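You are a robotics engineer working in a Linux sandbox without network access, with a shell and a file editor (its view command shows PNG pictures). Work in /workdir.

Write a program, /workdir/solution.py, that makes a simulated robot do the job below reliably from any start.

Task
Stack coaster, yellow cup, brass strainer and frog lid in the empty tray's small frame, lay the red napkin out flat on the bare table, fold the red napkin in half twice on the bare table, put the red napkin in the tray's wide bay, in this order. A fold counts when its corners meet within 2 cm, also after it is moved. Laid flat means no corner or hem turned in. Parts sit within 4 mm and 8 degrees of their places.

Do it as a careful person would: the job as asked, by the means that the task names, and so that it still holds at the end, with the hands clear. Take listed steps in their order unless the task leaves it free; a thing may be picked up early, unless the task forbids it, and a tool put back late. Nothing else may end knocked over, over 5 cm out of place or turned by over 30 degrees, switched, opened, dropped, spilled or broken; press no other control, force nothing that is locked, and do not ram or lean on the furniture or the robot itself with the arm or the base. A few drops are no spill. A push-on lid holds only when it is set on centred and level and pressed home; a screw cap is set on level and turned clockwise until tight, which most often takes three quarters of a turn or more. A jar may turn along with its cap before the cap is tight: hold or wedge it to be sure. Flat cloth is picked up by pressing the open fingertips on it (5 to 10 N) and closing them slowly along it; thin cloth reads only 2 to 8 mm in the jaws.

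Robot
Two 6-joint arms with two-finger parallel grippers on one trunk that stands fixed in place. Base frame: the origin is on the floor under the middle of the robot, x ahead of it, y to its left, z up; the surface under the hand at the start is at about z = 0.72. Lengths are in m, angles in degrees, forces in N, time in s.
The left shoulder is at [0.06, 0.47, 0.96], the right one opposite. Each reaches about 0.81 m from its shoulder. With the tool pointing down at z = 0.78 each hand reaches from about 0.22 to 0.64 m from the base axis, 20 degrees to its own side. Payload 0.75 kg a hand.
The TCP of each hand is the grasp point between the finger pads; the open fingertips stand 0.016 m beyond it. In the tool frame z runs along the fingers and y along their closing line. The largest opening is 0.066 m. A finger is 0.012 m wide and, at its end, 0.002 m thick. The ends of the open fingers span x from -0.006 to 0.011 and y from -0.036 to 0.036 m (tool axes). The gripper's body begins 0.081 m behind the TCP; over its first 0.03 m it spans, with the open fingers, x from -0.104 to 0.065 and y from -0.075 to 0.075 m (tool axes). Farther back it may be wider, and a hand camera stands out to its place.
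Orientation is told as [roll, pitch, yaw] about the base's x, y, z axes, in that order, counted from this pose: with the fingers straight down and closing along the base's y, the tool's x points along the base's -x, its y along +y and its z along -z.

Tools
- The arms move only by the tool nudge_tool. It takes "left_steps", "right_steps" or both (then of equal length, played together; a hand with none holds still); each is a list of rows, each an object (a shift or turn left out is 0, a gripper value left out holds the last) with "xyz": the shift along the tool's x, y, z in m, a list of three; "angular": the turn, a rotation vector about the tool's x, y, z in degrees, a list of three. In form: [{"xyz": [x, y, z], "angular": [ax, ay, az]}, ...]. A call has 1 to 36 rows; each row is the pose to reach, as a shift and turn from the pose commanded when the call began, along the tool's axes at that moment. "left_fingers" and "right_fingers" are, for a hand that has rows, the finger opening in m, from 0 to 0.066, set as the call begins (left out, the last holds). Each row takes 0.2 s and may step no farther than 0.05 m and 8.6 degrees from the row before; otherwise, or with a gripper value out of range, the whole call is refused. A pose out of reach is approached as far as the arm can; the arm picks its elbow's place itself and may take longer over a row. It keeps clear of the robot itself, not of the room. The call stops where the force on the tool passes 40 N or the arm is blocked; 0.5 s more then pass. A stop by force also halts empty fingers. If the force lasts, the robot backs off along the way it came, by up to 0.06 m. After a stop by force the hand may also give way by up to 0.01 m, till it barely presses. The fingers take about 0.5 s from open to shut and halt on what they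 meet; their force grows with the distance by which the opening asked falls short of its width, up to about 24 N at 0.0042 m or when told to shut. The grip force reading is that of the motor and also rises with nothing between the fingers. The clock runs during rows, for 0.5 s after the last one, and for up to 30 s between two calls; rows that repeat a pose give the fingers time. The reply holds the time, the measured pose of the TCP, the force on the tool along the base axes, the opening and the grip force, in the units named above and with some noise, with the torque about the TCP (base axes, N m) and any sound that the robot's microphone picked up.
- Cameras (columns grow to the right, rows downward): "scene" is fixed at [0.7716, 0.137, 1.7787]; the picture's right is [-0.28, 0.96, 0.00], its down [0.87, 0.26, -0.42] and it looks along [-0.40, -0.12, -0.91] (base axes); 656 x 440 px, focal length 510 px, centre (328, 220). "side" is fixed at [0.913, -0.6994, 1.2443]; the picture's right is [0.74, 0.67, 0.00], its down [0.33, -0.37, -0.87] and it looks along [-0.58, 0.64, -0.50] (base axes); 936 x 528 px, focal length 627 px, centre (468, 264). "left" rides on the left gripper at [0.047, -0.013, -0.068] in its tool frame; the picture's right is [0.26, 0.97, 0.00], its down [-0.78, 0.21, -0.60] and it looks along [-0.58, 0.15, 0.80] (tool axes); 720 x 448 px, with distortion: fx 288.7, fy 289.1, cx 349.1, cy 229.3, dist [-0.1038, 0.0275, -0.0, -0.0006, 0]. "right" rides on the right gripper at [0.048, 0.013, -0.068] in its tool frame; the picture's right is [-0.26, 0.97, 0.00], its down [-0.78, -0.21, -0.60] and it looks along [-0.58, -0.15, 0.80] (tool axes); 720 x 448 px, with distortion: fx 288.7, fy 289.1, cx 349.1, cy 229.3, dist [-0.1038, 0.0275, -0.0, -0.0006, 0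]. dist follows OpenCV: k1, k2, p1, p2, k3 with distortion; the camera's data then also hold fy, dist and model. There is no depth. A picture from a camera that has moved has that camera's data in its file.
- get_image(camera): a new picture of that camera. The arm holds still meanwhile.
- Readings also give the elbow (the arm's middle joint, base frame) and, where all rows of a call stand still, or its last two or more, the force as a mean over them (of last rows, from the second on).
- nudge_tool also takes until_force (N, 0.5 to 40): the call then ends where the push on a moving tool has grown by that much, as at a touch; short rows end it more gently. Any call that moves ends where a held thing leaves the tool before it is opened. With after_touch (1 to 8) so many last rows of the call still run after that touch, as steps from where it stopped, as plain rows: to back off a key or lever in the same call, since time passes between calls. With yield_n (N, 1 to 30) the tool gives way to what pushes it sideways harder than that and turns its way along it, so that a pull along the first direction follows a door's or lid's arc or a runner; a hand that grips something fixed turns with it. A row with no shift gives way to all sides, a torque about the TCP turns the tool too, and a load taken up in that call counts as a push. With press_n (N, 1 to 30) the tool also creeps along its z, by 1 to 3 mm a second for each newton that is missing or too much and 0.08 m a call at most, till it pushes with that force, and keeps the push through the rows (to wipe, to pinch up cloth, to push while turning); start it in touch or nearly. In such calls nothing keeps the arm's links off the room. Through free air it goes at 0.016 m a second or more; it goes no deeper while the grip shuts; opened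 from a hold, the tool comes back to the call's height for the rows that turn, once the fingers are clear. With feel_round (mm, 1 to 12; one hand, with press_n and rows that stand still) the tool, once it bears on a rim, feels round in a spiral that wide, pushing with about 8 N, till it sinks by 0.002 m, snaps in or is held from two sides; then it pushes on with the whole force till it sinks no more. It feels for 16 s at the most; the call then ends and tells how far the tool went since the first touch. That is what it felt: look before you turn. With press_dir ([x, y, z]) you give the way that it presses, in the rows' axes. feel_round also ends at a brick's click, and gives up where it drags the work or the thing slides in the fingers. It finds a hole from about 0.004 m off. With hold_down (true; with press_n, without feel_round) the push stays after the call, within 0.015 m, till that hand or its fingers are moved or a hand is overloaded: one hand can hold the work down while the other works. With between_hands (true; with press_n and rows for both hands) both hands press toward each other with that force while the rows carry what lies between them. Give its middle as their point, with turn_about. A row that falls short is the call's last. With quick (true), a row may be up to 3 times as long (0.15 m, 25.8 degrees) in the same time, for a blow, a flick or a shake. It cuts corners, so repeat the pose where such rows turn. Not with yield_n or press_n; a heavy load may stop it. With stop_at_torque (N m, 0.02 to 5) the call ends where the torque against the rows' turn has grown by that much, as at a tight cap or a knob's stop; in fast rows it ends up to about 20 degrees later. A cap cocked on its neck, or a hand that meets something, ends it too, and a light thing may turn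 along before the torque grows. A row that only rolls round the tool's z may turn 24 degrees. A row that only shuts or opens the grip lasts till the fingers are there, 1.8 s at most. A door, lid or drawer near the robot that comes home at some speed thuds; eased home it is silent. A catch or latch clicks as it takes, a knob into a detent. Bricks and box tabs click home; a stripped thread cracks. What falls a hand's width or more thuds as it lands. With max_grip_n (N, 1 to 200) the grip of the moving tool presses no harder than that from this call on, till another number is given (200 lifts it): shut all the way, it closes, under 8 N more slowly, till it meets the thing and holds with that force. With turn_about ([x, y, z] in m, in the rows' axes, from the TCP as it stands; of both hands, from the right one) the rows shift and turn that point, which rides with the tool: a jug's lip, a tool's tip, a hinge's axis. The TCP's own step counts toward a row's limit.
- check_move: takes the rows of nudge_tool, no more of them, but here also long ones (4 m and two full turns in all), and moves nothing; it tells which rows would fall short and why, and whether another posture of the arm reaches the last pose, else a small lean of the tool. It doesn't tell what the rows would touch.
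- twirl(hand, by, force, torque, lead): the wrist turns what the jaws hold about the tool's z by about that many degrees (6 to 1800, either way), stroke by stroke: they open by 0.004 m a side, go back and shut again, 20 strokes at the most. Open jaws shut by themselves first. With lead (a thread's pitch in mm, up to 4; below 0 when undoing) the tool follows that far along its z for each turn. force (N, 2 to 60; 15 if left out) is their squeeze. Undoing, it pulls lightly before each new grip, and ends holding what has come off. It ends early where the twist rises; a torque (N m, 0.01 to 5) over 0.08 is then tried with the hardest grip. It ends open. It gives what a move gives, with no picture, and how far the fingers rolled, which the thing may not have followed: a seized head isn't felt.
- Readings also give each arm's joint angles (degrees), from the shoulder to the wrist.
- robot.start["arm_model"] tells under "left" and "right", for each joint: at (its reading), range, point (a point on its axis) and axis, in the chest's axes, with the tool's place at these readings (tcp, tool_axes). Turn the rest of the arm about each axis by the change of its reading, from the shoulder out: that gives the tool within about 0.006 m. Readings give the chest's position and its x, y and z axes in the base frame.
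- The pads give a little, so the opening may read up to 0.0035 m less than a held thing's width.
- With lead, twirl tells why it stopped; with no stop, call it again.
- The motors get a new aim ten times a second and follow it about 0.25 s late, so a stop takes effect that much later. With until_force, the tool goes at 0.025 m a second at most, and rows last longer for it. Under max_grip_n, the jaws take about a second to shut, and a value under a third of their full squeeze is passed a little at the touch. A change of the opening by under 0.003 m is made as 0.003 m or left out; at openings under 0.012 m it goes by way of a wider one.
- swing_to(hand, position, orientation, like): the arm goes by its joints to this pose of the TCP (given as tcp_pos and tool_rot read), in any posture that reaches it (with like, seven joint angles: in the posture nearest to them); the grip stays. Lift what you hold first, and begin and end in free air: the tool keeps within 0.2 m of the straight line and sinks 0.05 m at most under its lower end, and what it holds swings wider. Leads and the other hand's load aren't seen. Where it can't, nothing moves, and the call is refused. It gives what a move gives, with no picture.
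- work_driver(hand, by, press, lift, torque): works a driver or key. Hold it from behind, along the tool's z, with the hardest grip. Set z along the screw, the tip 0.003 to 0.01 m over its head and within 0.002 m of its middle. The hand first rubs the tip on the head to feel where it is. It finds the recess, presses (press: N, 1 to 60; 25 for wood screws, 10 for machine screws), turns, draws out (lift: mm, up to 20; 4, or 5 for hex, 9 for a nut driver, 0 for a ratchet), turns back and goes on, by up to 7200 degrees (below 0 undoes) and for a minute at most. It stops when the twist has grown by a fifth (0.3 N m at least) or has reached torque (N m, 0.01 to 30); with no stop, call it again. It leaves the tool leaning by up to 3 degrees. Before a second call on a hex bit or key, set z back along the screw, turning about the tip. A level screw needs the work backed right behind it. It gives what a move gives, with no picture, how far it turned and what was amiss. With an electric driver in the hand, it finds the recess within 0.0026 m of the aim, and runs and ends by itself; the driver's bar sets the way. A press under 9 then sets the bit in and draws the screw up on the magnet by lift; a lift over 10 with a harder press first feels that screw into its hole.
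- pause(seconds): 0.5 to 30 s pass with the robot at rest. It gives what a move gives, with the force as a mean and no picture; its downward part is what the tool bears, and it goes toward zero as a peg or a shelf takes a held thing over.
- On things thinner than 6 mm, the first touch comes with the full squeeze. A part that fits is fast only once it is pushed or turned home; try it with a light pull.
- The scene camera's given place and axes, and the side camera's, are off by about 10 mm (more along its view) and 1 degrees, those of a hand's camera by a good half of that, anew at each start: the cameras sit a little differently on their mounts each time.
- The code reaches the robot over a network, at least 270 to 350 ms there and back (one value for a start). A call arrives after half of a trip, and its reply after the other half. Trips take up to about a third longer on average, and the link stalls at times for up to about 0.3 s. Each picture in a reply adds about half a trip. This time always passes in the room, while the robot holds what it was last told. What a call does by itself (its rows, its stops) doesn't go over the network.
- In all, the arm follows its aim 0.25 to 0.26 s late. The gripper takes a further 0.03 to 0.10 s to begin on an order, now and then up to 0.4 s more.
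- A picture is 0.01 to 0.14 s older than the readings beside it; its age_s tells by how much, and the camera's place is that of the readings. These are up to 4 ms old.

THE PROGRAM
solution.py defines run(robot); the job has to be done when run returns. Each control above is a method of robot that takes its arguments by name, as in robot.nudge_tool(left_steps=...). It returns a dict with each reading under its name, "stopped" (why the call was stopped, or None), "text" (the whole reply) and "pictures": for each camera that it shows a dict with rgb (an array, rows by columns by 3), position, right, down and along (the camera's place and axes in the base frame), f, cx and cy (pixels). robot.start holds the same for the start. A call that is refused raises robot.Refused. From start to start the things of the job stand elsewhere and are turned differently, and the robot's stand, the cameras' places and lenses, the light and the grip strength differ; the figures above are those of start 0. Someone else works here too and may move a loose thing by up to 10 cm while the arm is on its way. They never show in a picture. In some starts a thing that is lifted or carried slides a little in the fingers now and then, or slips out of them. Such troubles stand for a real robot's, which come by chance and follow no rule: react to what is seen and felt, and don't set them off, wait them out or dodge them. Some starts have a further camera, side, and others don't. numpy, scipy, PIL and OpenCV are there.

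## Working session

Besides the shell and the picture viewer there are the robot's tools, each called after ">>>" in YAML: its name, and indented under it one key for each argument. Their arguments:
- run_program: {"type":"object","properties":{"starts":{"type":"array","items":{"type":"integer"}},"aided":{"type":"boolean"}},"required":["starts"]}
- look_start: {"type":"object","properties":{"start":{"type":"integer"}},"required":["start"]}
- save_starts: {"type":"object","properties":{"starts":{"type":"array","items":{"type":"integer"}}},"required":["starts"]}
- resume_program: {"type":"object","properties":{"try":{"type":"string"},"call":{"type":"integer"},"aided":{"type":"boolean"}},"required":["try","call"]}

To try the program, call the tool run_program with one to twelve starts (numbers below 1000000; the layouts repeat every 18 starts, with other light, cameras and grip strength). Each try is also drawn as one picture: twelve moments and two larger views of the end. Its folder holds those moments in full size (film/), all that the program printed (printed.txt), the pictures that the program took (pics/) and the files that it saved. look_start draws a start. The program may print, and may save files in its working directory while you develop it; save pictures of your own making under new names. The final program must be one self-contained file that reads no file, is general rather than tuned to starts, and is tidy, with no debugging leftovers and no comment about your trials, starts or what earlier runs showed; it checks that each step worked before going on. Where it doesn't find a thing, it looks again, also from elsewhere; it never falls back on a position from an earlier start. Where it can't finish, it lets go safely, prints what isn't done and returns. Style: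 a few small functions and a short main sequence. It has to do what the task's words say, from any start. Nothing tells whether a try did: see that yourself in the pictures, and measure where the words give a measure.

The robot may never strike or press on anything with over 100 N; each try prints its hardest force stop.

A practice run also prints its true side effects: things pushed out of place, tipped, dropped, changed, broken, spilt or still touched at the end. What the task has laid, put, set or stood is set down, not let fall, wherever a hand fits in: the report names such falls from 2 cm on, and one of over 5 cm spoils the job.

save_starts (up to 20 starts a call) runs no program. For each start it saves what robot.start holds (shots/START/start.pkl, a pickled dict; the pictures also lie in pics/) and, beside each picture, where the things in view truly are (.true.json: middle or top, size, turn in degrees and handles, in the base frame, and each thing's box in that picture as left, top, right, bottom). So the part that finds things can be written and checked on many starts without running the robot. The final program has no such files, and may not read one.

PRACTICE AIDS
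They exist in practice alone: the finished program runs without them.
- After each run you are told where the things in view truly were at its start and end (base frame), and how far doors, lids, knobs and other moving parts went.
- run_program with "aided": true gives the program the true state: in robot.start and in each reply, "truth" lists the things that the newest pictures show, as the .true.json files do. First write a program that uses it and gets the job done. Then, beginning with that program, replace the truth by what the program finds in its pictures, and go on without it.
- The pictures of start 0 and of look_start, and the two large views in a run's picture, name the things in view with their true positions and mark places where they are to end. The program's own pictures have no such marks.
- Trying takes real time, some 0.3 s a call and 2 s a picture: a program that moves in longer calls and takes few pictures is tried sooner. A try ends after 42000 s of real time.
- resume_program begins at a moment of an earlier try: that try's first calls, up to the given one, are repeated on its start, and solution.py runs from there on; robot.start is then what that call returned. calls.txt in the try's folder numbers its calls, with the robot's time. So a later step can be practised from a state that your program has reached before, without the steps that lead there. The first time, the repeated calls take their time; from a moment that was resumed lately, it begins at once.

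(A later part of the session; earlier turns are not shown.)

```bash
cd /workdir && cat src/g_lay.py && diff src/g_lay.py bak/src_166/g_lay.py; ls bak
```

```text
# ---------------------------------------------------------------- laying the napkin out
# Corners that trail over the table come to lie flat. So the hands lay the napkin down toward the robot
# by its near corners; where those are not to be had, they first lay it down the other way round.

# Stations of a held hem on its way down: distance from the end, height, and lean of the hands.
LAY = [(.34, .245, 55), (.205, .21, 35), (.125, .16, 20), (.055, .08, 10), (.012, .025, 10)]


def lane(room, x, half):
    """The lowest and highest y along which a thing of this half width can be drawn over bare table toward x."""
    free = [y for y in np.arange(DISH.place[1], TRAY.place[1], .005)
            if room.bare([at_height([x + ahead, y], 0) for ahead in np.arange(0, SIDE, .02)], 0.005)]
    if len(free) * .005 < SIDE:
        raise Trouble("there is no room on the table for the napkin")
    half = min(half, (free[-1] - free[0]) / 2)
    return free[0] + half, free[-1] - half


def lay_site(room):
    """Where the middle of the flat napkin's near hem is to lie."""
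    x = max(room.edge + .03, .29)
    return at_height([x, np.clip(0, *lane(room, x, SIDE / 2 + .05))], 0)


def cheapest(rig, arm, options, width):
    """Of these poses, each with a cost, the best one that the arm can take. Or None."""
    over = rig.room.arm_strain(arm, np.array([pose for _, pose in options]), width)[1].max(1)
    best = np.argmin([cost for cost, _ in options] + 1e4 * np.maximum(over + .008, 0))
    return options[best][1] if over[best] < .003 else None


def pinch_wad(rig, arm, goal):
    """Presses the open fingertips on the cloth below them and shuts them."""
    rig.lower({arm: goal}, hover=.035, within=.002)
    rig.press(arm, 6, 3)
    rig.press(arm, 6, 1, grip=0)
    return arm.width > .0006


def draw_out(rig, outline, site):
    """Draws the napkin low out of the dish and away from the robot, so that two corners trail flat behind."""
    arm, yaw = rig.right, DISH.yaw + 90
    wad = at_height(outline.middle + toward(yaw - 10) * .043, .008)
    goal = cheapest(rig, arm, [(abs(turn_) + lean, hand_pose(wad, yaw + turn_, lean))
                               for turn_ in range(-70, 71, 10) for lean in range(0, 41, 5)], .06)
    if goal is None:
        raise Trouble("cannot reach the napkin in the dish")
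    rig.travel({arm: shifted(goal, UP * .07)}, grip=.06, max_grip_n=12)
    if still_there(DISH, rig.look(arm)) and pinch_wad(rig, arm, goal):
        far = min(site[0] + .17, .52)
        reach = arm.shoulder[1] + np.sqrt(.69 ** 2 - (far - arm.shoulder[0]) ** 2)
        y = min(TRAY.place[1] - .225, reach, max(DISH.place[1] + .31, site[0] - .31))
        start, bend, end = arm.tip, at_height([site[0] + .075, y], .065), at_height([far, y], .05)
        turned_by = heading(arm.pose[:3, 1]) - 90 - yaw
        way = [(at_height(start, .07), yaw), (at_height(.6 * start + .4 * bend, .08), 95), (bend - [0, .04, 0], 88),
               (bend + [.025, -.01, 0], 70), (end, 50), (at_height(end, .015), 50)]
        rig.steer(*[{arm: hand_pose(tip, heading_ + turned_by, 10)} for tip, heading_ in way], speed=0.1, free=False)
    let_go(rig, [arm])


def far_grips(rig, outline, site):
    """Pinches near the napkin's two far corners, or one pinch where both hands do not fit or reach."""
    goals = {}
    for arm, side in sorted(zip(rig.arms, (1, -1)), key=lambda hand: -hand[1] * site[1]):
        goal = cheapest(rig, arm, [(lean / 2 - 1000 * point @ toward(55 * side),
                                    hand_pose(at_height(point, .003), heading(point - arm.shoulder) * .8, lean))
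                                   for point in [outline.middle, *outline.inner] for lean in (0, 15, 30)], .04)
        if goal is not None and rig.ease([{**goals, arm: goal}], (0, 0, 0, 0), .04)[1] < .003:
            goals[arm] = goal
    if not goals:
        raise Trouble("cannot reach the napkin")
    return goals


def shake_out(rig, outline, site):
    """Lifts the napkin by the top layer of its far side, and lays it down away from the robot."""
    goals = far_grips(rig, outline, site)
    rig.travel(lifted(goals, .06), grip=.04, max_grip_n=200)
    held = [arm for arm, goal in goals.items() if pinch_wad(rig, arm, goal)]
    if len(held) == len(goals):
        half = norm(held[0].tip - held[-1].tip) / 2
        way = [{arm: hand_pose(site + [SIDE - back, half * side, height], -30 * side, 10)
                for arm, side in zip(rig.arms, (1, -1)) if arm in held} for back, height, _ in [(.34, .32, 0), *LAY]]
        rig.steer(lifted(now(held), .05), speed=0.08)
        rig.steer(lifted(now(held), .2), way[0], give=(0.003, 15, 20, 15), free=False)
        rig.steer(*way[1:], give=(0.003, 15, 20, 15), speed=0.1, free=False)
    let_go(rig, list(goals))


def near_hem(rig, outline):
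    """Two neighbouring corners on the near or right side that the left and the right hand can take. Or None."""
    tips = outline.tips(widest=112)
    pairs = [(left, right) for left, right in zip(tips, tips[1:] + tips[:1])
             if -140 < heading(right[0] - left[0]) < -10 and .12 < norm(right[0] - left[0]) < .3
             and rig.room.bare([left[0], right[0]], .012)
             and all(stance(rig, arm, *tip)[0] < NO_WAY for arm, tip in zip(rig.arms, (left, right)))]
    return max(pairs, key=lambda pair: pair[1][0] @ toward(-98), default=None)


def take_in_turn(rig, first, other):
    """Pinches a corner with the right hand, pulls a hem straight by it, and pinches the hem's other end."""
    left, right = rig.arms
    if not pinch_corners(rig, {right: first}):
        return False
    way = heading(right.tip - other[0]) - P.get('swing', 0)
    goal = at_height(other[0] + toward(way) * max(norm(right.tip - other[0]), .235), P.get('lift', .05))
    rig.steer(lifted(now([right]), .035), {right: hand_pose(goal, way + 135, 10)}, speed=0.08)
    other = Outline(rig.look(), other[0], .16).tip_near(other[0], .1)
    return bool(other) and pinch_corners(rig, {left: (other[0], heading(right.tip - other[0]) + 45)}) and has_cloth(right)


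def spread(rig, site):
    """Lifts the napkin by the two held corners and lays it down from its far hem to the site."""
    far = min(LAY[0][0], .67 - site[0])
    rig.steer(lifted(now(rig.arms), .04), speed=0.08)
    rig.steer(hem(rig, site, .08, .15, 10), hem(rig, site, .2, .31, 35), hem(rig, site, far + .005, .30, 55),
              give=(0.003, 15, 20, 15), free=False)
    rig.steer(*[hem(rig, site, min(ahead, far), height, lean) for ahead, height, lean in LAY],
              give=(0.002, 15, 20, 15), speed=0.1, free=False)
    rig.steer(hem(rig, site, .002, .006, 10), speed=0.06, free=False)


def trails_flat(rig, site):
    """Whether the napkin lies stretched out beyond the hands, with both far corners sharp."""
    outline = Outline(rig.look(), site + [SIDE / 2, 0, 0], .22)
    far = [outline.tip_near(site + [.25, side * SIDE / 2, 0], .05, span=16, widest=115) for side in (1, -1)]
    return all(far) and norm(far[0][0] - far[1][0]) > .25 and all(
        norm(tip - arm.tip) > .236 for (tip, _), arm in zip(far, rig.arms))


def lies_flat(outline, site):
    """Whether the napkin lies flat at the site, with each of its corners sharp."""
    corners = outline.corners()
    sides, diagonals = (norm(corners - np.roll(corners, step, 0)) for step in (1, 2))
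    return (all(outline.tip_near(corner, .008, span=16, widest=115) for corner in corners) and outline.area > .064
            and sides.min() > .24 and diagonals.min() > .355 and norm(corners[:2].mean(0) - site) < .05)


def lay_out(rig):
    """Lays the napkin out flat on the bare table."""
    tries = 0
    for attempt in range(10):
        outline, site = overview(rig), lay_site(rig.room)
        if lies_flat(outline, site):
            return
        pair = tries < 2 and near_hem(rig, outline)
        if norm((outline.middle - DISH.place)[:2]) < .06:
            draw_out(rig, overview(rig, .02), site)
        elif pair:
            for _ in range(3 * take_in_turn(rig, *pair[::-1])):
                spread(rig, site)
                if not has_cloth(*rig.arms) or trails_flat(rig, site):
                    break
            let_go(rig, rig.arms)
        else:
            shake_out(rig, outline, site)
        tries = tries + 1 if pair else 0
    raise Trouble("the napkin does not lie flat")
4,9d3
< # Corners that trail over the table come to lie flat. So the hands lay the napkin down toward the robot
< # by its near corners; where those are not to be had, they first lay it down the other way round.
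< 
< # Stations of a held hem on its way down: distance from the end, height, and lean of the hands.
< LAY = [(.34, .245, 55), (.205, .21, 35), (.125, .16, 20), (.055, .08, 10), (.012, .025, 10)]
< 
27,35c21,28
< def cheapest(rig, arm, options, width):
<     """Of these poses, each with a cost, the best one that the arm can take. Or None."""
<     over = rig.room.arm_strain(arm, np.array([pose for _, pose in options]), width)[1].max(1)
<     best = np.argmin([cost for cost, _ in options] + 1e4 * np.maximum(over + .008, 0))
<     return options[best][1] if over[best] < .003 else None
< 
< 
< def pinch_wad(rig, arm, goal):
<     """Presses the open fingertips on the cloth below them and shuts them."""
---
> def take_wad(rig, arm, wad, yaw):
>     """Pinches a wad of the heaped napkin lightly, at about this heading."""
>     options = [(abs(turn_) + lean, hand_pose(wad, yaw + turn_, lean)) for turn_ in range(-70, 71, 10) for lean in range(0, 41, 5)]
>     over = rig.room.arm_strain(arm, np.array([pose for _, pose in options]), .06)[1].max(1)
>     goal = options[np.argmin([cost for cost, _ in options] + 1e4 * np.maximum(over + .008, 0))][1]
>     rig.travel({arm: shifted(goal, UP * .07)}, grip=.06, max_grip_n=12)
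>     if rig.room.top_near(wad, 0) > TABLE and not still_there(DISH, rig.look(arm)):
>         return False
39c32
<     return arm.width > .0006
---
>     return arm.width > .002
42c35
< def draw_out(rig, outline, site):
---
> def draw_out(rig, site):
45,51c38
<     wad = at_height(outline.middle + toward(yaw - 10) * .043, .008)
<     goal = cheapest(rig, arm, [(abs(turn_) + lean, hand_pose(wad, yaw + turn_, lean))
<                                for turn_ in range(-70, 71, 10) for lean in range(0, 41, 5)], .06)
<     if goal is None:
<         raise Trouble("cannot reach the napkin in the dish")
<     rig.travel({arm: shifted(goal, UP * .07)}, grip=.06, max_grip_n=12)
<     if still_there(DISH, rig.look(arm)) and pinch_wad(rig, arm, goal):
---
>     if take_wad(rig, arm, at_height(overview(rig, .02).middle + toward(yaw - 10) * .043, .008), yaw):
63,99c50,56
< def far_grips(rig, outline, site):
<     """Pinches near the napkin's two far corners, or one pinch where both hands do not fit or reach."""
<     goals = {}
<     for arm, side in sorted(zip(rig.arms, (1, -1)), key=lambda hand: -hand[1] * site[1]):
<         goal = cheapest(rig, arm, [(lean / 2 - 1000 * point @ toward(55 * side),
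<                                     hand_pose(at_height(point, .003), heading(point - arm.shoulder) * .8, lean))
<                                    for point in [outline.middle, *outline.inner] for lean in (0, 15, 30)], .04)
<         if goal is not None and rig.ease([{**goals, arm: goal}], (0, 0, 0, 0), .04)[1] < .003:
<             goals[arm] = goal
<     if not goals:
<         raise Trouble("cannot reach the napkin")
<     return goals
< 
< 
< def shake_out(rig, outline, site):
<     """Lifts the napkin by the top layer of its far side, and lays it down away from the robot."""
<     goals = far_grips(rig, outline, site)
<     rig.travel(lifted(goals, .06), grip=.04, max_grip_n=200)
<     held = [arm for arm, goal in goals.items() if pinch_wad(rig, arm, goal)]
<     if len(held) == len(goals):
<         half = norm(held[0].tip - held[-1].tip) / 2
<         way = [{arm: hand_pose(site + [SIDE - back, half * side, height], -30 * side, 10)
<                 for arm, side in zip(rig.arms, (1, -1)) if arm in held} for back, height, _ in [(.34, .32, 0), *LAY]]
<         rig.steer(lifted(now(held), .05), speed=0.08)
<         rig.steer(lifted(now(held), .2), way[0], give=(0.003, 15, 20, 15), free=False)
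<         rig.steer(*way[1:], give=(0.003, 15, 20, 15), speed=0.1, free=False)
<     let_go(rig, list(goals))
< 
< 
< def near_hem(rig, outline):
<     """Two neighbouring corners on the near or right side that the left and the right hand can take. Or None."""
<     tips = outline.tips(widest=112)
<     pairs = [(left, right) for left, right in zip(tips, tips[1:] + tips[:1])
<              if -140 < heading(right[0] - left[0]) < -10 and .12 < norm(right[0] - left[0]) < .3
<              and rig.room.bare([left[0], right[0]], .012)
<              and all(stance(rig, arm, *tip)[0] < NO_WAY for arm, tip in zip(rig.arms, (left, right)))]
<     return max(pairs, key=lambda pair: pair[1][0] @ toward(-98), default=None)
---
> def flat_corners(outline):
>     """The napkin's corners if it lies flat, with each of them sharp; else None."""
>     corners = outline.corners()
>     sides, diagonals = (norm(corners - np.roll(corners, step, 0)) for step in (1, 2))
>     sharp = all(outline.tip_near(corner, .008, span=16, widest=115) for corner in corners)
>     return corners if sharp and sides.min() > .24 and diagonals.min() > .355 and outline.area > .064 else None
> 
100a58,61
> def right_corner(rig, outline):
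>     """The corner for the right hand: on the bare table, in its reach and farthest to the near right. Or None."""
>     tips = [tip for tip in outline.tips(widest=110) if rig.room.bare([tip[0]], .012) and stance(rig, rig.right, *tip)[0] < NO_WAY]
>     return max(tips, key=lambda tip: tip[0] @ toward(-98), default=None)
102,103c63,65
< def take_in_turn(rig, first, other):
<     """Pinches a corner with the right hand, pulls a hem straight by it, and pinches the hem's other end."""
---
> 
> def take_in_turn(rig, outline, corner):
>     """Pinches the right corner, pulls the near hem straight by it, and pinches the corner at the hem's other end."""
105c67,68
<     if not pinch_corners(rig, {right: first}):
---
>     other = outline.rim[np.argmax(outline.rim @ toward(heading(corner[0] - outline.middle) - 85))]
>     if not pinch_corners(rig, {right: corner}):
107,111c70,75
<     way = heading(right.tip - other[0]) - P.get('swing', 0)
<     goal = at_height(other[0] + toward(way) * max(norm(right.tip - other[0]), .235), P.get('lift', .05))
<     rig.steer(lifted(now([right]), .035), {right: hand_pose(goal, way + 135, 10)}, speed=0.08)
<     other = Outline(rig.look(), other[0], .16).tip_near(other[0], .1)
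<     return bool(other) and pinch_corners(rig, {left: (other[0], heading(right.tip - other[0]) + 45)}) and has_cloth(right)
---
>     way = min(heading(right.tip - other), -55)
>     goal = at_height(other + toward(way) * max(norm(right.tip - other), .25), .025)
>     goal[2] += rig.room.top_near(goal, .05) - TABLE
>     rig.steer(lifted(now([right]), goal[2] - right.tip[2]), {right: hand_pose(goal, way + 135, 10)}, speed=0.08)
>     corner = Outline(rig.look(), other, .12).tip_near(other, .06)
>     return bool(corner) and pinch_corners(rig, {left: (corner[0], heading(right.tip - corner[0]) + 45)}) and has_cloth(right)
116c80
<     far = min(LAY[0][0], .67 - site[0])
---
>     far = min(.345, .675 - site[0])
118c82
<     rig.steer(hem(rig, site, .08, .15, 10), hem(rig, site, .2, .31, 35), hem(rig, site, far + .005, .30, 55),
---
>     rig.steer(hem(rig, site, 0, .08, .15), hem(rig, site, 0, .2, .31, 35), hem(rig, site, 0, far, .30, 55),
120c84,85
<     rig.steer(*[hem(rig, site, min(ahead, far), height, lean) for ahead, height, lean in LAY],
---
>     rig.steer(*[hem(rig, site, 0, *station) for station in ((far - .005, .245, 55), (.205, .21, 35), (.125, .16, 20),
>                                                             (.055, .08), (.012, .025))],
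122c87
<     rig.steer(hem(rig, site, .002, .006, 10), speed=0.06, free=False)
---
>     rig.steer(hem(rig, site, 0, .002, .006), speed=0.06, free=False)
133,140d97
< def lies_flat(outline, site):
<     """Whether the napkin lies flat at the site, with each of its corners sharp."""
<     corners = outline.corners()
<     sides, diagonals = (norm(corners - np.roll(corners, step, 0)) for step in (1, 2))
<     return (all(outline.tip_near(corner, .008, span=16, widest=115) for corner in corners) and outline.area > .064
<             and sides.min() > .24 and diagonals.min() > .355 and norm(corners[:2].mean(0) - site) < .05)
< 
< 
142,159c99,113
<     """Lays the napkin out flat on the bare table."""
<     tries = 0
<     for attempt in range(10):
<         outline, site = overview(rig), lay_site(rig.room)
<         if lies_flat(outline, site):
<             return
<         pair = tries < 2 and near_hem(rig, outline)
<         if norm((outline.middle - DISH.place)[:2]) < .06:
<             draw_out(rig, overview(rig, .02), site)
<         elif pair:
<             for _ in range(3 * take_in_turn(rig, *pair[::-1])):
<                 spread(rig, site)
<                 if not has_cloth(*rig.arms) or trails_flat(rig, site):
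<                     break
<             let_go(rig, rig.arms)
<         else:
<             shake_out(rig, outline, site)
<         tries = tries + 1 if pair else 0
---
>     """Lays the napkin out flat and returns its corners."""
>     for attempt in range(5):
>         outline = overview(rig)
>         if flat_corners(outline) is not None:
>             return flat_corners(outline)
>         corner = norm((outline.middle - DISH.place)[:2]) > .08 and right_corner(rig, outline)
>         if not corner:
>             draw_out(rig, lay_site(rig.room))
>             continue
>         site = lay_site(rig.room)
>         for _ in range(3 * take_in_turn(rig, outline, corner)):
>             spread(rig, site)
>             if not has_cloth(*rig.arms) or trails_flat(rig, site):
>                 break
>         let_go(rig, rig.arms)
g_lay_NL.py
h_fold_A.py
h_fold_B.py
h_fold_cfold.py
src_068
src_074
src_096
src_099
src_111
src_122
src_131
src_159
src_166
```

```bash
cd /workdir && cat src/h_fold.py
```

```text
# ---------------------------------------------------------------- folding the napkin
# For each fold the hands pinch both ends of the middle line and lift the napkin by it. Then they draw it
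# toward the robot and down, so that the two hanging halves come to lie on each other.
P = {}

RIDGE = (0.001, 20, 6, 3)    # how readily hands yield that hold such a line
# Stations of the two draws: distance from the end, height, and tilt of the hands.
FIRST_DRAW = [(.21, .15, 10), (.21, .125, 10), (.16, .095, 10), (.11, .08, 15), (.055, .055, 25), (0, .02, 35)]
SECOND_DRAW = [(.24, .145, 25), (.24, .135, 25), (.16, .112, 25), (.1, .088, 25), (.05, .057, 25), (0, .02, 25)]

# Where a hand pinches: between which corners, how far toward the second one and how far in from the rim;
# the lean that it likes; and by how much the cloth that it draws in from the two sides may differ.
Pinch = namedtuple("Pinch", "corners bias inset lean slack")


def radial(arm, point, line):
    """The heading along a line that points away from the arm's shoulder."""
    outward = heading(point - arm.shoulder)
    return outward + wrap(line - outward, 180)


def side_axes(corners, pinch):
    """The directions along the side that is to be pinched, and out of the cloth there."""
    first, second = corners[list(pinch.corners)]
    along = unit(second - first)
    return along, np.cross(along, UP) * np.sign(np.cross(along, UP) @ (first - corners.mean(0)))


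def side_ends(outlines, corners, pinch):
    """Both ends of the side that is to be pinched, each in the outline for its corner; None where hidden."""
    along, out = side_axes(corners, pinch)
    return [outlines[k].farthest(corners[k], way * along + .3 * out) for k, way in zip(pinch.corners, (-1, 1))]


def corner_outlines(rig, corners, line):
    """The napkin's outline at each corner, as the hand on that side sees it from above."""
    outlines = {}
    for pair in ((0, 1), (3, 2)):
        rig.travel({arm: aimed(at_height(corners[k], 0), radial(arm, corners.mean(0), line), 0, .09)
                    for arm, k in zip(rig.arms, pair)}, over=.07, grip=.06)
        for arm, k in zip(rig.arms, pair):
            outlines[k] = Outline(rig.look(arm), .6 * corners[k] + .4 * corners.mean(0), .14)
    return outlines


def side_middle(outlines, corners, pinch):
    """The point that is to be pinched, or None if the rim is not where it was."""
    (along, out), ends = side_axes(corners, pinch), side_ends(outlines, corners, pinch)
    if any(end is None for end in ends):
        return None
    middle = np.mean(ends, 0) + along * pinch.bias
    rim = np.vstack([outlines[k].rim[outlines[k].real] for k in pinch.corners]) - middle
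    rim = rim[(np.abs(rim @ along) < .03) & (np.abs(rim @ out) < .035)]
    DBG('ends', *pinch.corners, ends, middle, along, out, rim)
    return at_height(middle + out * (np.median(rim @ out) - pinch.inset), .002) if len(rim) > 30 else None


def edge_pose(point, yaw, lean):
    """A hand with the lowest part of its fingertips on a point."""
    return hand_pose(point, yaw, lean) @ frame(position=[-.0025 - .0085 * np.clip(lean / 8, -1, 1), 0, 0])


def line_grips(rig, points, pinches, width):
    """Both hands' poses on two points: in reach, clear of each other and leaning about as they would like."""
    leans, line = np.arange(-50, 51, 5), heading(points[0] - points[1])
    picks = np.indices((len(leans), len(leans))).reshape(2, -1)
    poses = {arm: np.array([edge_pose(point, radial(arm, np.mean(points, 0), line), lean) for lean in leans])[pick]
             for arm, point, pick in zip(rig.arms, points, picks)}
    strain = rig.room.strain(poses, {arm: width for arm in rig.arms}).max(1)
    best = np.argmin(((leans[picks].T - [pinch.lean for pinch in pinches]) ** 2).sum(1) / 1e6 + strain)
    DBG('grips', leans[picks[:, best]], strain[best], points)
    return {arm: poses[arm][best] for arm in poses} if strain[best] < Room.MARGIN else None


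def bear_down(rig, shifts, force, grip=None):
    """Presses the hands on the table while their fingertips swing along it, about the point where the arm gives."""
    swings = {arm: np.r_[shift[:2], 0, np.cross(shift, UP) / .28] for arm, shift in shifts.items()}
    down = -unit(sum(arm.pose[2, :3] for arm in shifts))
    rig.send({arm: [arm.row(nudged(arm.sent, swing * share)) for share in (.5, 1, 1)] for arm, swing in swings.items()},
             grip, {"press_n": force, "press_dir": down.tolist()})


def land(rig, arm, goal, force):
    """Presses the open fingertips on the cloth, again and again until they are centred on the goal."""
    aim, inward = goal, unit((arm.shoulder - goal[:3, 3]) * [1, 1, 0])
    for attempt in range(4):
        for height in (.05, .03)[not attempt:]:
            rig.move(lifted({arm: aim}, height))
        rig.move({arm: aim}, speed=0.04, free=False)
        bear_down(rig, {arm: inward * force * P.get('k', .0007)}, force)
        miss = (arm.tip - goal[:3, 3]) * [1, 1, 0]
        DBG('land', arm, goal)
        if abs(miss @ goal[:3, 1]) < .0015 and norm(miss) < .004:
            break
        aim = shifted(aim, -miss)


def iron(rig, arm, goal):
    """Presses the cloth flat between the places where the fingers are to pinch it."""
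    for width in (.026, .004):
        rig.move(lifted({arm: goal}, .025), grip=width)
        rig.move({arm: goal}, speed=0.04, free=False)
        rig.press(arm, 10, 3)
        rig.move(lifted({arm: goal}, .04))


def pinch_line(rig, goals, width, force, ironed):
    """Shuts both hands on the cloth at once, so that one ridge rises between them."""
    rig.travel(lifted(goals, .04), over=.06, give=RIDGE, grip=width, max_grip_n=200)
    for arm in ironed:
        iron(rig, arm, goals[arm])
        rig.move(lifted({arm: goals[arm]}, .04), grip=width)
    DBG('before', goals, width)
    for arm in sorted(goals, key=lambda arm: goals[arm][0, 3]):
        land(rig, arm, goals[arm], force)
    DBG('stage', goals, width)
    for narrower in np.arange(width - .008, .015, -.0079):
        bear_down(rig, {arm: (goals[arm][:3, 3] - arm.tip) * P.get('gain', .8) for arm in goals}, force, narrower)
        DBG('stage', goals, width)
    rig.stay(rig.arms, grip=0)


def uneven(rig, before, goals, pinches, width):
    """The hands that hold no cloth, or have not drawn it in alike from both sides."""
    corners, view, arms = before.corners(), rig.look(), []
    after = [Outline(view, corner, .07) for corner in corners]
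    for arm, pinch in zip(rig.arms, pinches):
        along, drift = side_axes(corners, pinch)[0], arm.tip - goals[arm][:3, 3]
        ends = zip(side_ends([before] * 4, corners, pinch), side_ends(after, corners, pinch), (1, -1))
        drawn = [way * (now_ - then - drift) @ along for then, now_, way in ends if then is not None and now_ is not None]
        DBG('drawn', arm, drawn)
        even = drawn and np.ptp(drawn) < pinch.slack and abs(np.mean(drawn) + .004 - width / 2) < .0065
        arms += [] if even and has_cloth(arm) else [arm]
    return arms


def pinch_middle(rig, pinches, width, force, ironed=()):
    """Pinches the napkin's middle line; lets go and begins again while the pinch is uneven."""
    for attempt in range(4):
        outline = overview(rig)
        corners = outline.corners()
        outlines = corner_outlines(rig, corners, heading(side_axes(corners, pinches[0])[1]))
        points = [side_middle(outlines, corners, pinch) for pinch in pinches]
        goals = all(point is not None for point in points) and line_grips(rig, points, pinches, width + .008)
        if goals:
            pinch_line(rig, goals, width, force, ironed)
            ironed = uneven(rig, outline, goals, pinches, width)
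            if not ironed or (attempt == 3 and has_cloth(*rig.arms)):
                return True
            bear_down(rig, {arm: 0 * UP for arm in rig.arms}, force, width)
            let_go(rig, rig.arms, width)
    return False


def carried(held, place, yaw, tilt):
    """The hands that hold a line, moved so that it lies at a place across a heading, and tilted toward that."""
    left, right = (pose[:3, 3] for pose in held.values())
    motion = level(place, yaw) @ np.linalg.inv(level(at_height((left + right) / 2, 0), heading(left - right) - 90))
    return {arm: nudged(motion @ pose, np.r_[0, 0, 0, -toward(yaw + 90) * np.radians(tilt)]) for arm, pose in held.items()}


def draw_stations(held, end, way):
    return [carried(held, end + [ahead, 0, height], 0, tilt) for ahead, height, tilt in way]


def easiest_end(rig, held, way, ends):
    """Of these ends of a draw, each with a cost, the one for which the hands have to turn aside least."""
    def cost(option):
        stations = fill(draw_stations(held, option[1], way), 0.04, 12)
        eased, strain = rig.ease(stations, RIDGE)
        twist = max(norm(gap(planned[arm], poses[arm])[1][::2]) for planned, poses in zip(stations, eased) for arm in held)
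        return option[0] + 15 * strain + .2 * twist

    return min(ends, key=cost)[1]


def draw_down(rig, way, ends, pull=0.0):
    """Lifts the pinched line, pulls it taut, draws the napkin down toward the robot and lets go."""
    line = rig.left.tip - rig.right.tip
    held = {arm: shifted(arm.pose, unit(line) * pull * side) for arm, side in zip(rig.arms, (1, -1))}
    (ahead, height, tilt), yaw, end = way[0], wrap(heading(line) - 90), easiest_end(rig, held, way, ends)
    first, last = at_height(rig.right.tip + line / 2, height), end + [ahead, 0, height]
    rig.steer(lifted(held, .03), give=RIDGE, speed=0.08)
    rig.steer(lifted(held, height - .005), give=RIDGE, speed=0.08)
    rig.steer(*[carried(held, first + (last - first) * share ** 2, yaw * (1 - share), tilt * share)
                for share in (.25, .5, .75, 1)], give=RIDGE, speed=0.1)
    DBG('over', end)
    rig.steer(*draw_stations(held, end, way[1:]), give=RIDGE, speed=0.06)
    DBG('down', end)
    rig.stay(rig.arms, grip=.025)
    rig.steer({arm: shifted(arm.pose, [-.012, 0, .03]) for arm in rig.arms}, speed=0.05)
    rig.steer(lifted(now(rig.arms), .05), give=FREE)


def ends_near(room, x, y, half):
    """Points where a draw of this half width can end, each with its distance from the best place."""
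    x = max(room.edge + .016, x)
    low, high = lane(room, x, half)
    return [(abs(aside - y) + ahead, at_height([x + ahead, aside], 0))
            for aside in np.linspace(max(low, -.1), max(min(high, .07), low), 13) for ahead in (0, .02)]


def fold_once(rig):
    """Folds the flat napkin in half, to one side of the robot's middle."""
    if not pinch_middle(rig, [Pinch(corners, P.get('b1', -.002), .012, 15, .009) for corners in ((0, 3), (1, 2))], .04, 8):
        return False
    ends = ends_near(rig.room, .33, P.get('y1', .045), SIDE / 2 + .012)
    draw_down(rig, FIRST_DRAW, [(cost + 5 * max(0, .03 - abs(end[1])), end) for cost, end in ends], .007)
    return overview(rig).fills(.283, .143, .018)


def fold_again(rig, side):
    """Folds the strip in half. The hand on this side takes the far hems, well inside so that both come along."""
    pinches = [Pinch((2, 3), 0, .035, -15, .016), Pinch((1, 0), 0, .008, 20, .007)][::side]
    if not pinch_middle(rig, pinches, .056, 10, [rig.arms[side > 0]] * P.get('iron', 1)):
        return False
    draw_down(rig, SECOND_DRAW, ends_near(rig.room, .32, .05 * side, SIDE / 4 + .02))
    return overview(rig).fills(.15, .145, .025)


# ---------------------------------------------------------------- squaring and stowing the napkin

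def open_corner(rig, arm, guess, outward):
    """The folded napkin's open corner, as far out as its outermost tip and midway between its layers. Or None."""
    rig.travel({arm: aimed(at_height(guess, 0), outward, -5, .09)}, over=.1, grip=OPEN)
    outline = Outline(rig.look(arm), guess, .08, .004)
    if not outline.tip_near(guess, .04, span=40):
        return None
    rim = outline.rim[outline.real]
    far = max(rim @ toward(outward))
    rim = rim[rim @ toward(outward) > far - .04]
    meet = sum(way * max(rim @ way) for way in (toward(outward + 45), toward(outward - 45)))
    return at_height(meet + toward(outward) * (far - meet @ toward(outward)), 0)


def lift_packet(rig, arm, side):
    """Gathers the four corners at the far end of this side, which brings them into line, and lifts the napkin."""
    for attempt in range(3):
        corners = overview(rig).corners()
        guess = corners[3 if side > 0 else 2]
        outward = heading(guess - corners.mean(0))
        corner = open_corner(rig, arm, guess, outward)
        cost, pose = (NO_WAY, None) if corner is None else stance(rig, arm, corner, outward + 180, OPEN, P.get('bite', .028), 0, True)
        if cost < NO_WAY and sweep(rig, {arm: pose(corner)}, OPEN):
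            rig.steer(*[{arm: shifted(arm.pose, UP * rise - toward(outward) * back)}
                        for rise, back in ((.04, 0), (.13, .03), (.22, .07))], free=False)
            return has_cloth(arm)
        let_go(rig, [arm], OPEN)
    return False


def lay_packet(rig, arm, corner, yaw):
    """Draws the hanging napkin down along a heading, so that its open corner comes to lie at this point."""
    def hand(back, height, lean):
        return {arm: hand_pose(corner - toward(yaw) * back + UP * height, yaw, lean)}

    rig.steer(hand(.21, .22, 0), free=False)
    rig.steer(hand(.2, .17, 0), hand(.16, .145, 15), hand(.095, .115, 15), hand(.033, .055, 25), speed=0.1, free=False)
    rig.steer(hand(0, .012, 25), speed=0.05)
    let_go(rig, [arm], .04)
    return overview(rig).fills(.143, .137, .02)


def square_up(rig, side):
    """Brings the folded napkin's corners together, and lays it down with them at its far left."""
    arm, x = rig.arms[side < 0], lay_site(rig.room)[0]
    corner = at_height([x + .16, min(lane(rig.room, x, .05)[1], .09 + .07 * side)], 0)
    return lift_packet(rig, arm, side) and lay_packet(rig, arm, corner, 45)


def fold_napkin(rig):
    """Lays the napkin out and folds it twice; begins anew if a fold does not come out."""
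    for attempt in range(P.get('tries', 3)):
        lay_out(rig)
        if fold_once(rig):
            side = 1 if overview(rig).middle[1] > 0 else -1
            if fold_again(rig, side) and square_up(rig, side):
                return
        let_go(rig, rig.arms)
    raise Trouble("the corners do not meet")


def stow(rig):
    """Lays the folded napkin in the tray's wide bay."""
    if not lift_packet(rig, rig.left, 1):
        raise Trouble("cannot pick up the folded napkin")
    corner, yaw = apply(TRAY.pose, [.066, -.022, .007]), TRAY.yaw - 45
    rig.steer(lifted(now([rig.left]), .09), {rig.left: hand_pose(corner - toward(yaw) * .12 + UP * .31, yaw, 15)}, free=False)
    if not lay_packet(rig, rig.left, corner, yaw):
        raise Trouble("the napkin has come unfolded")


def DBG(*a):
    pass
```

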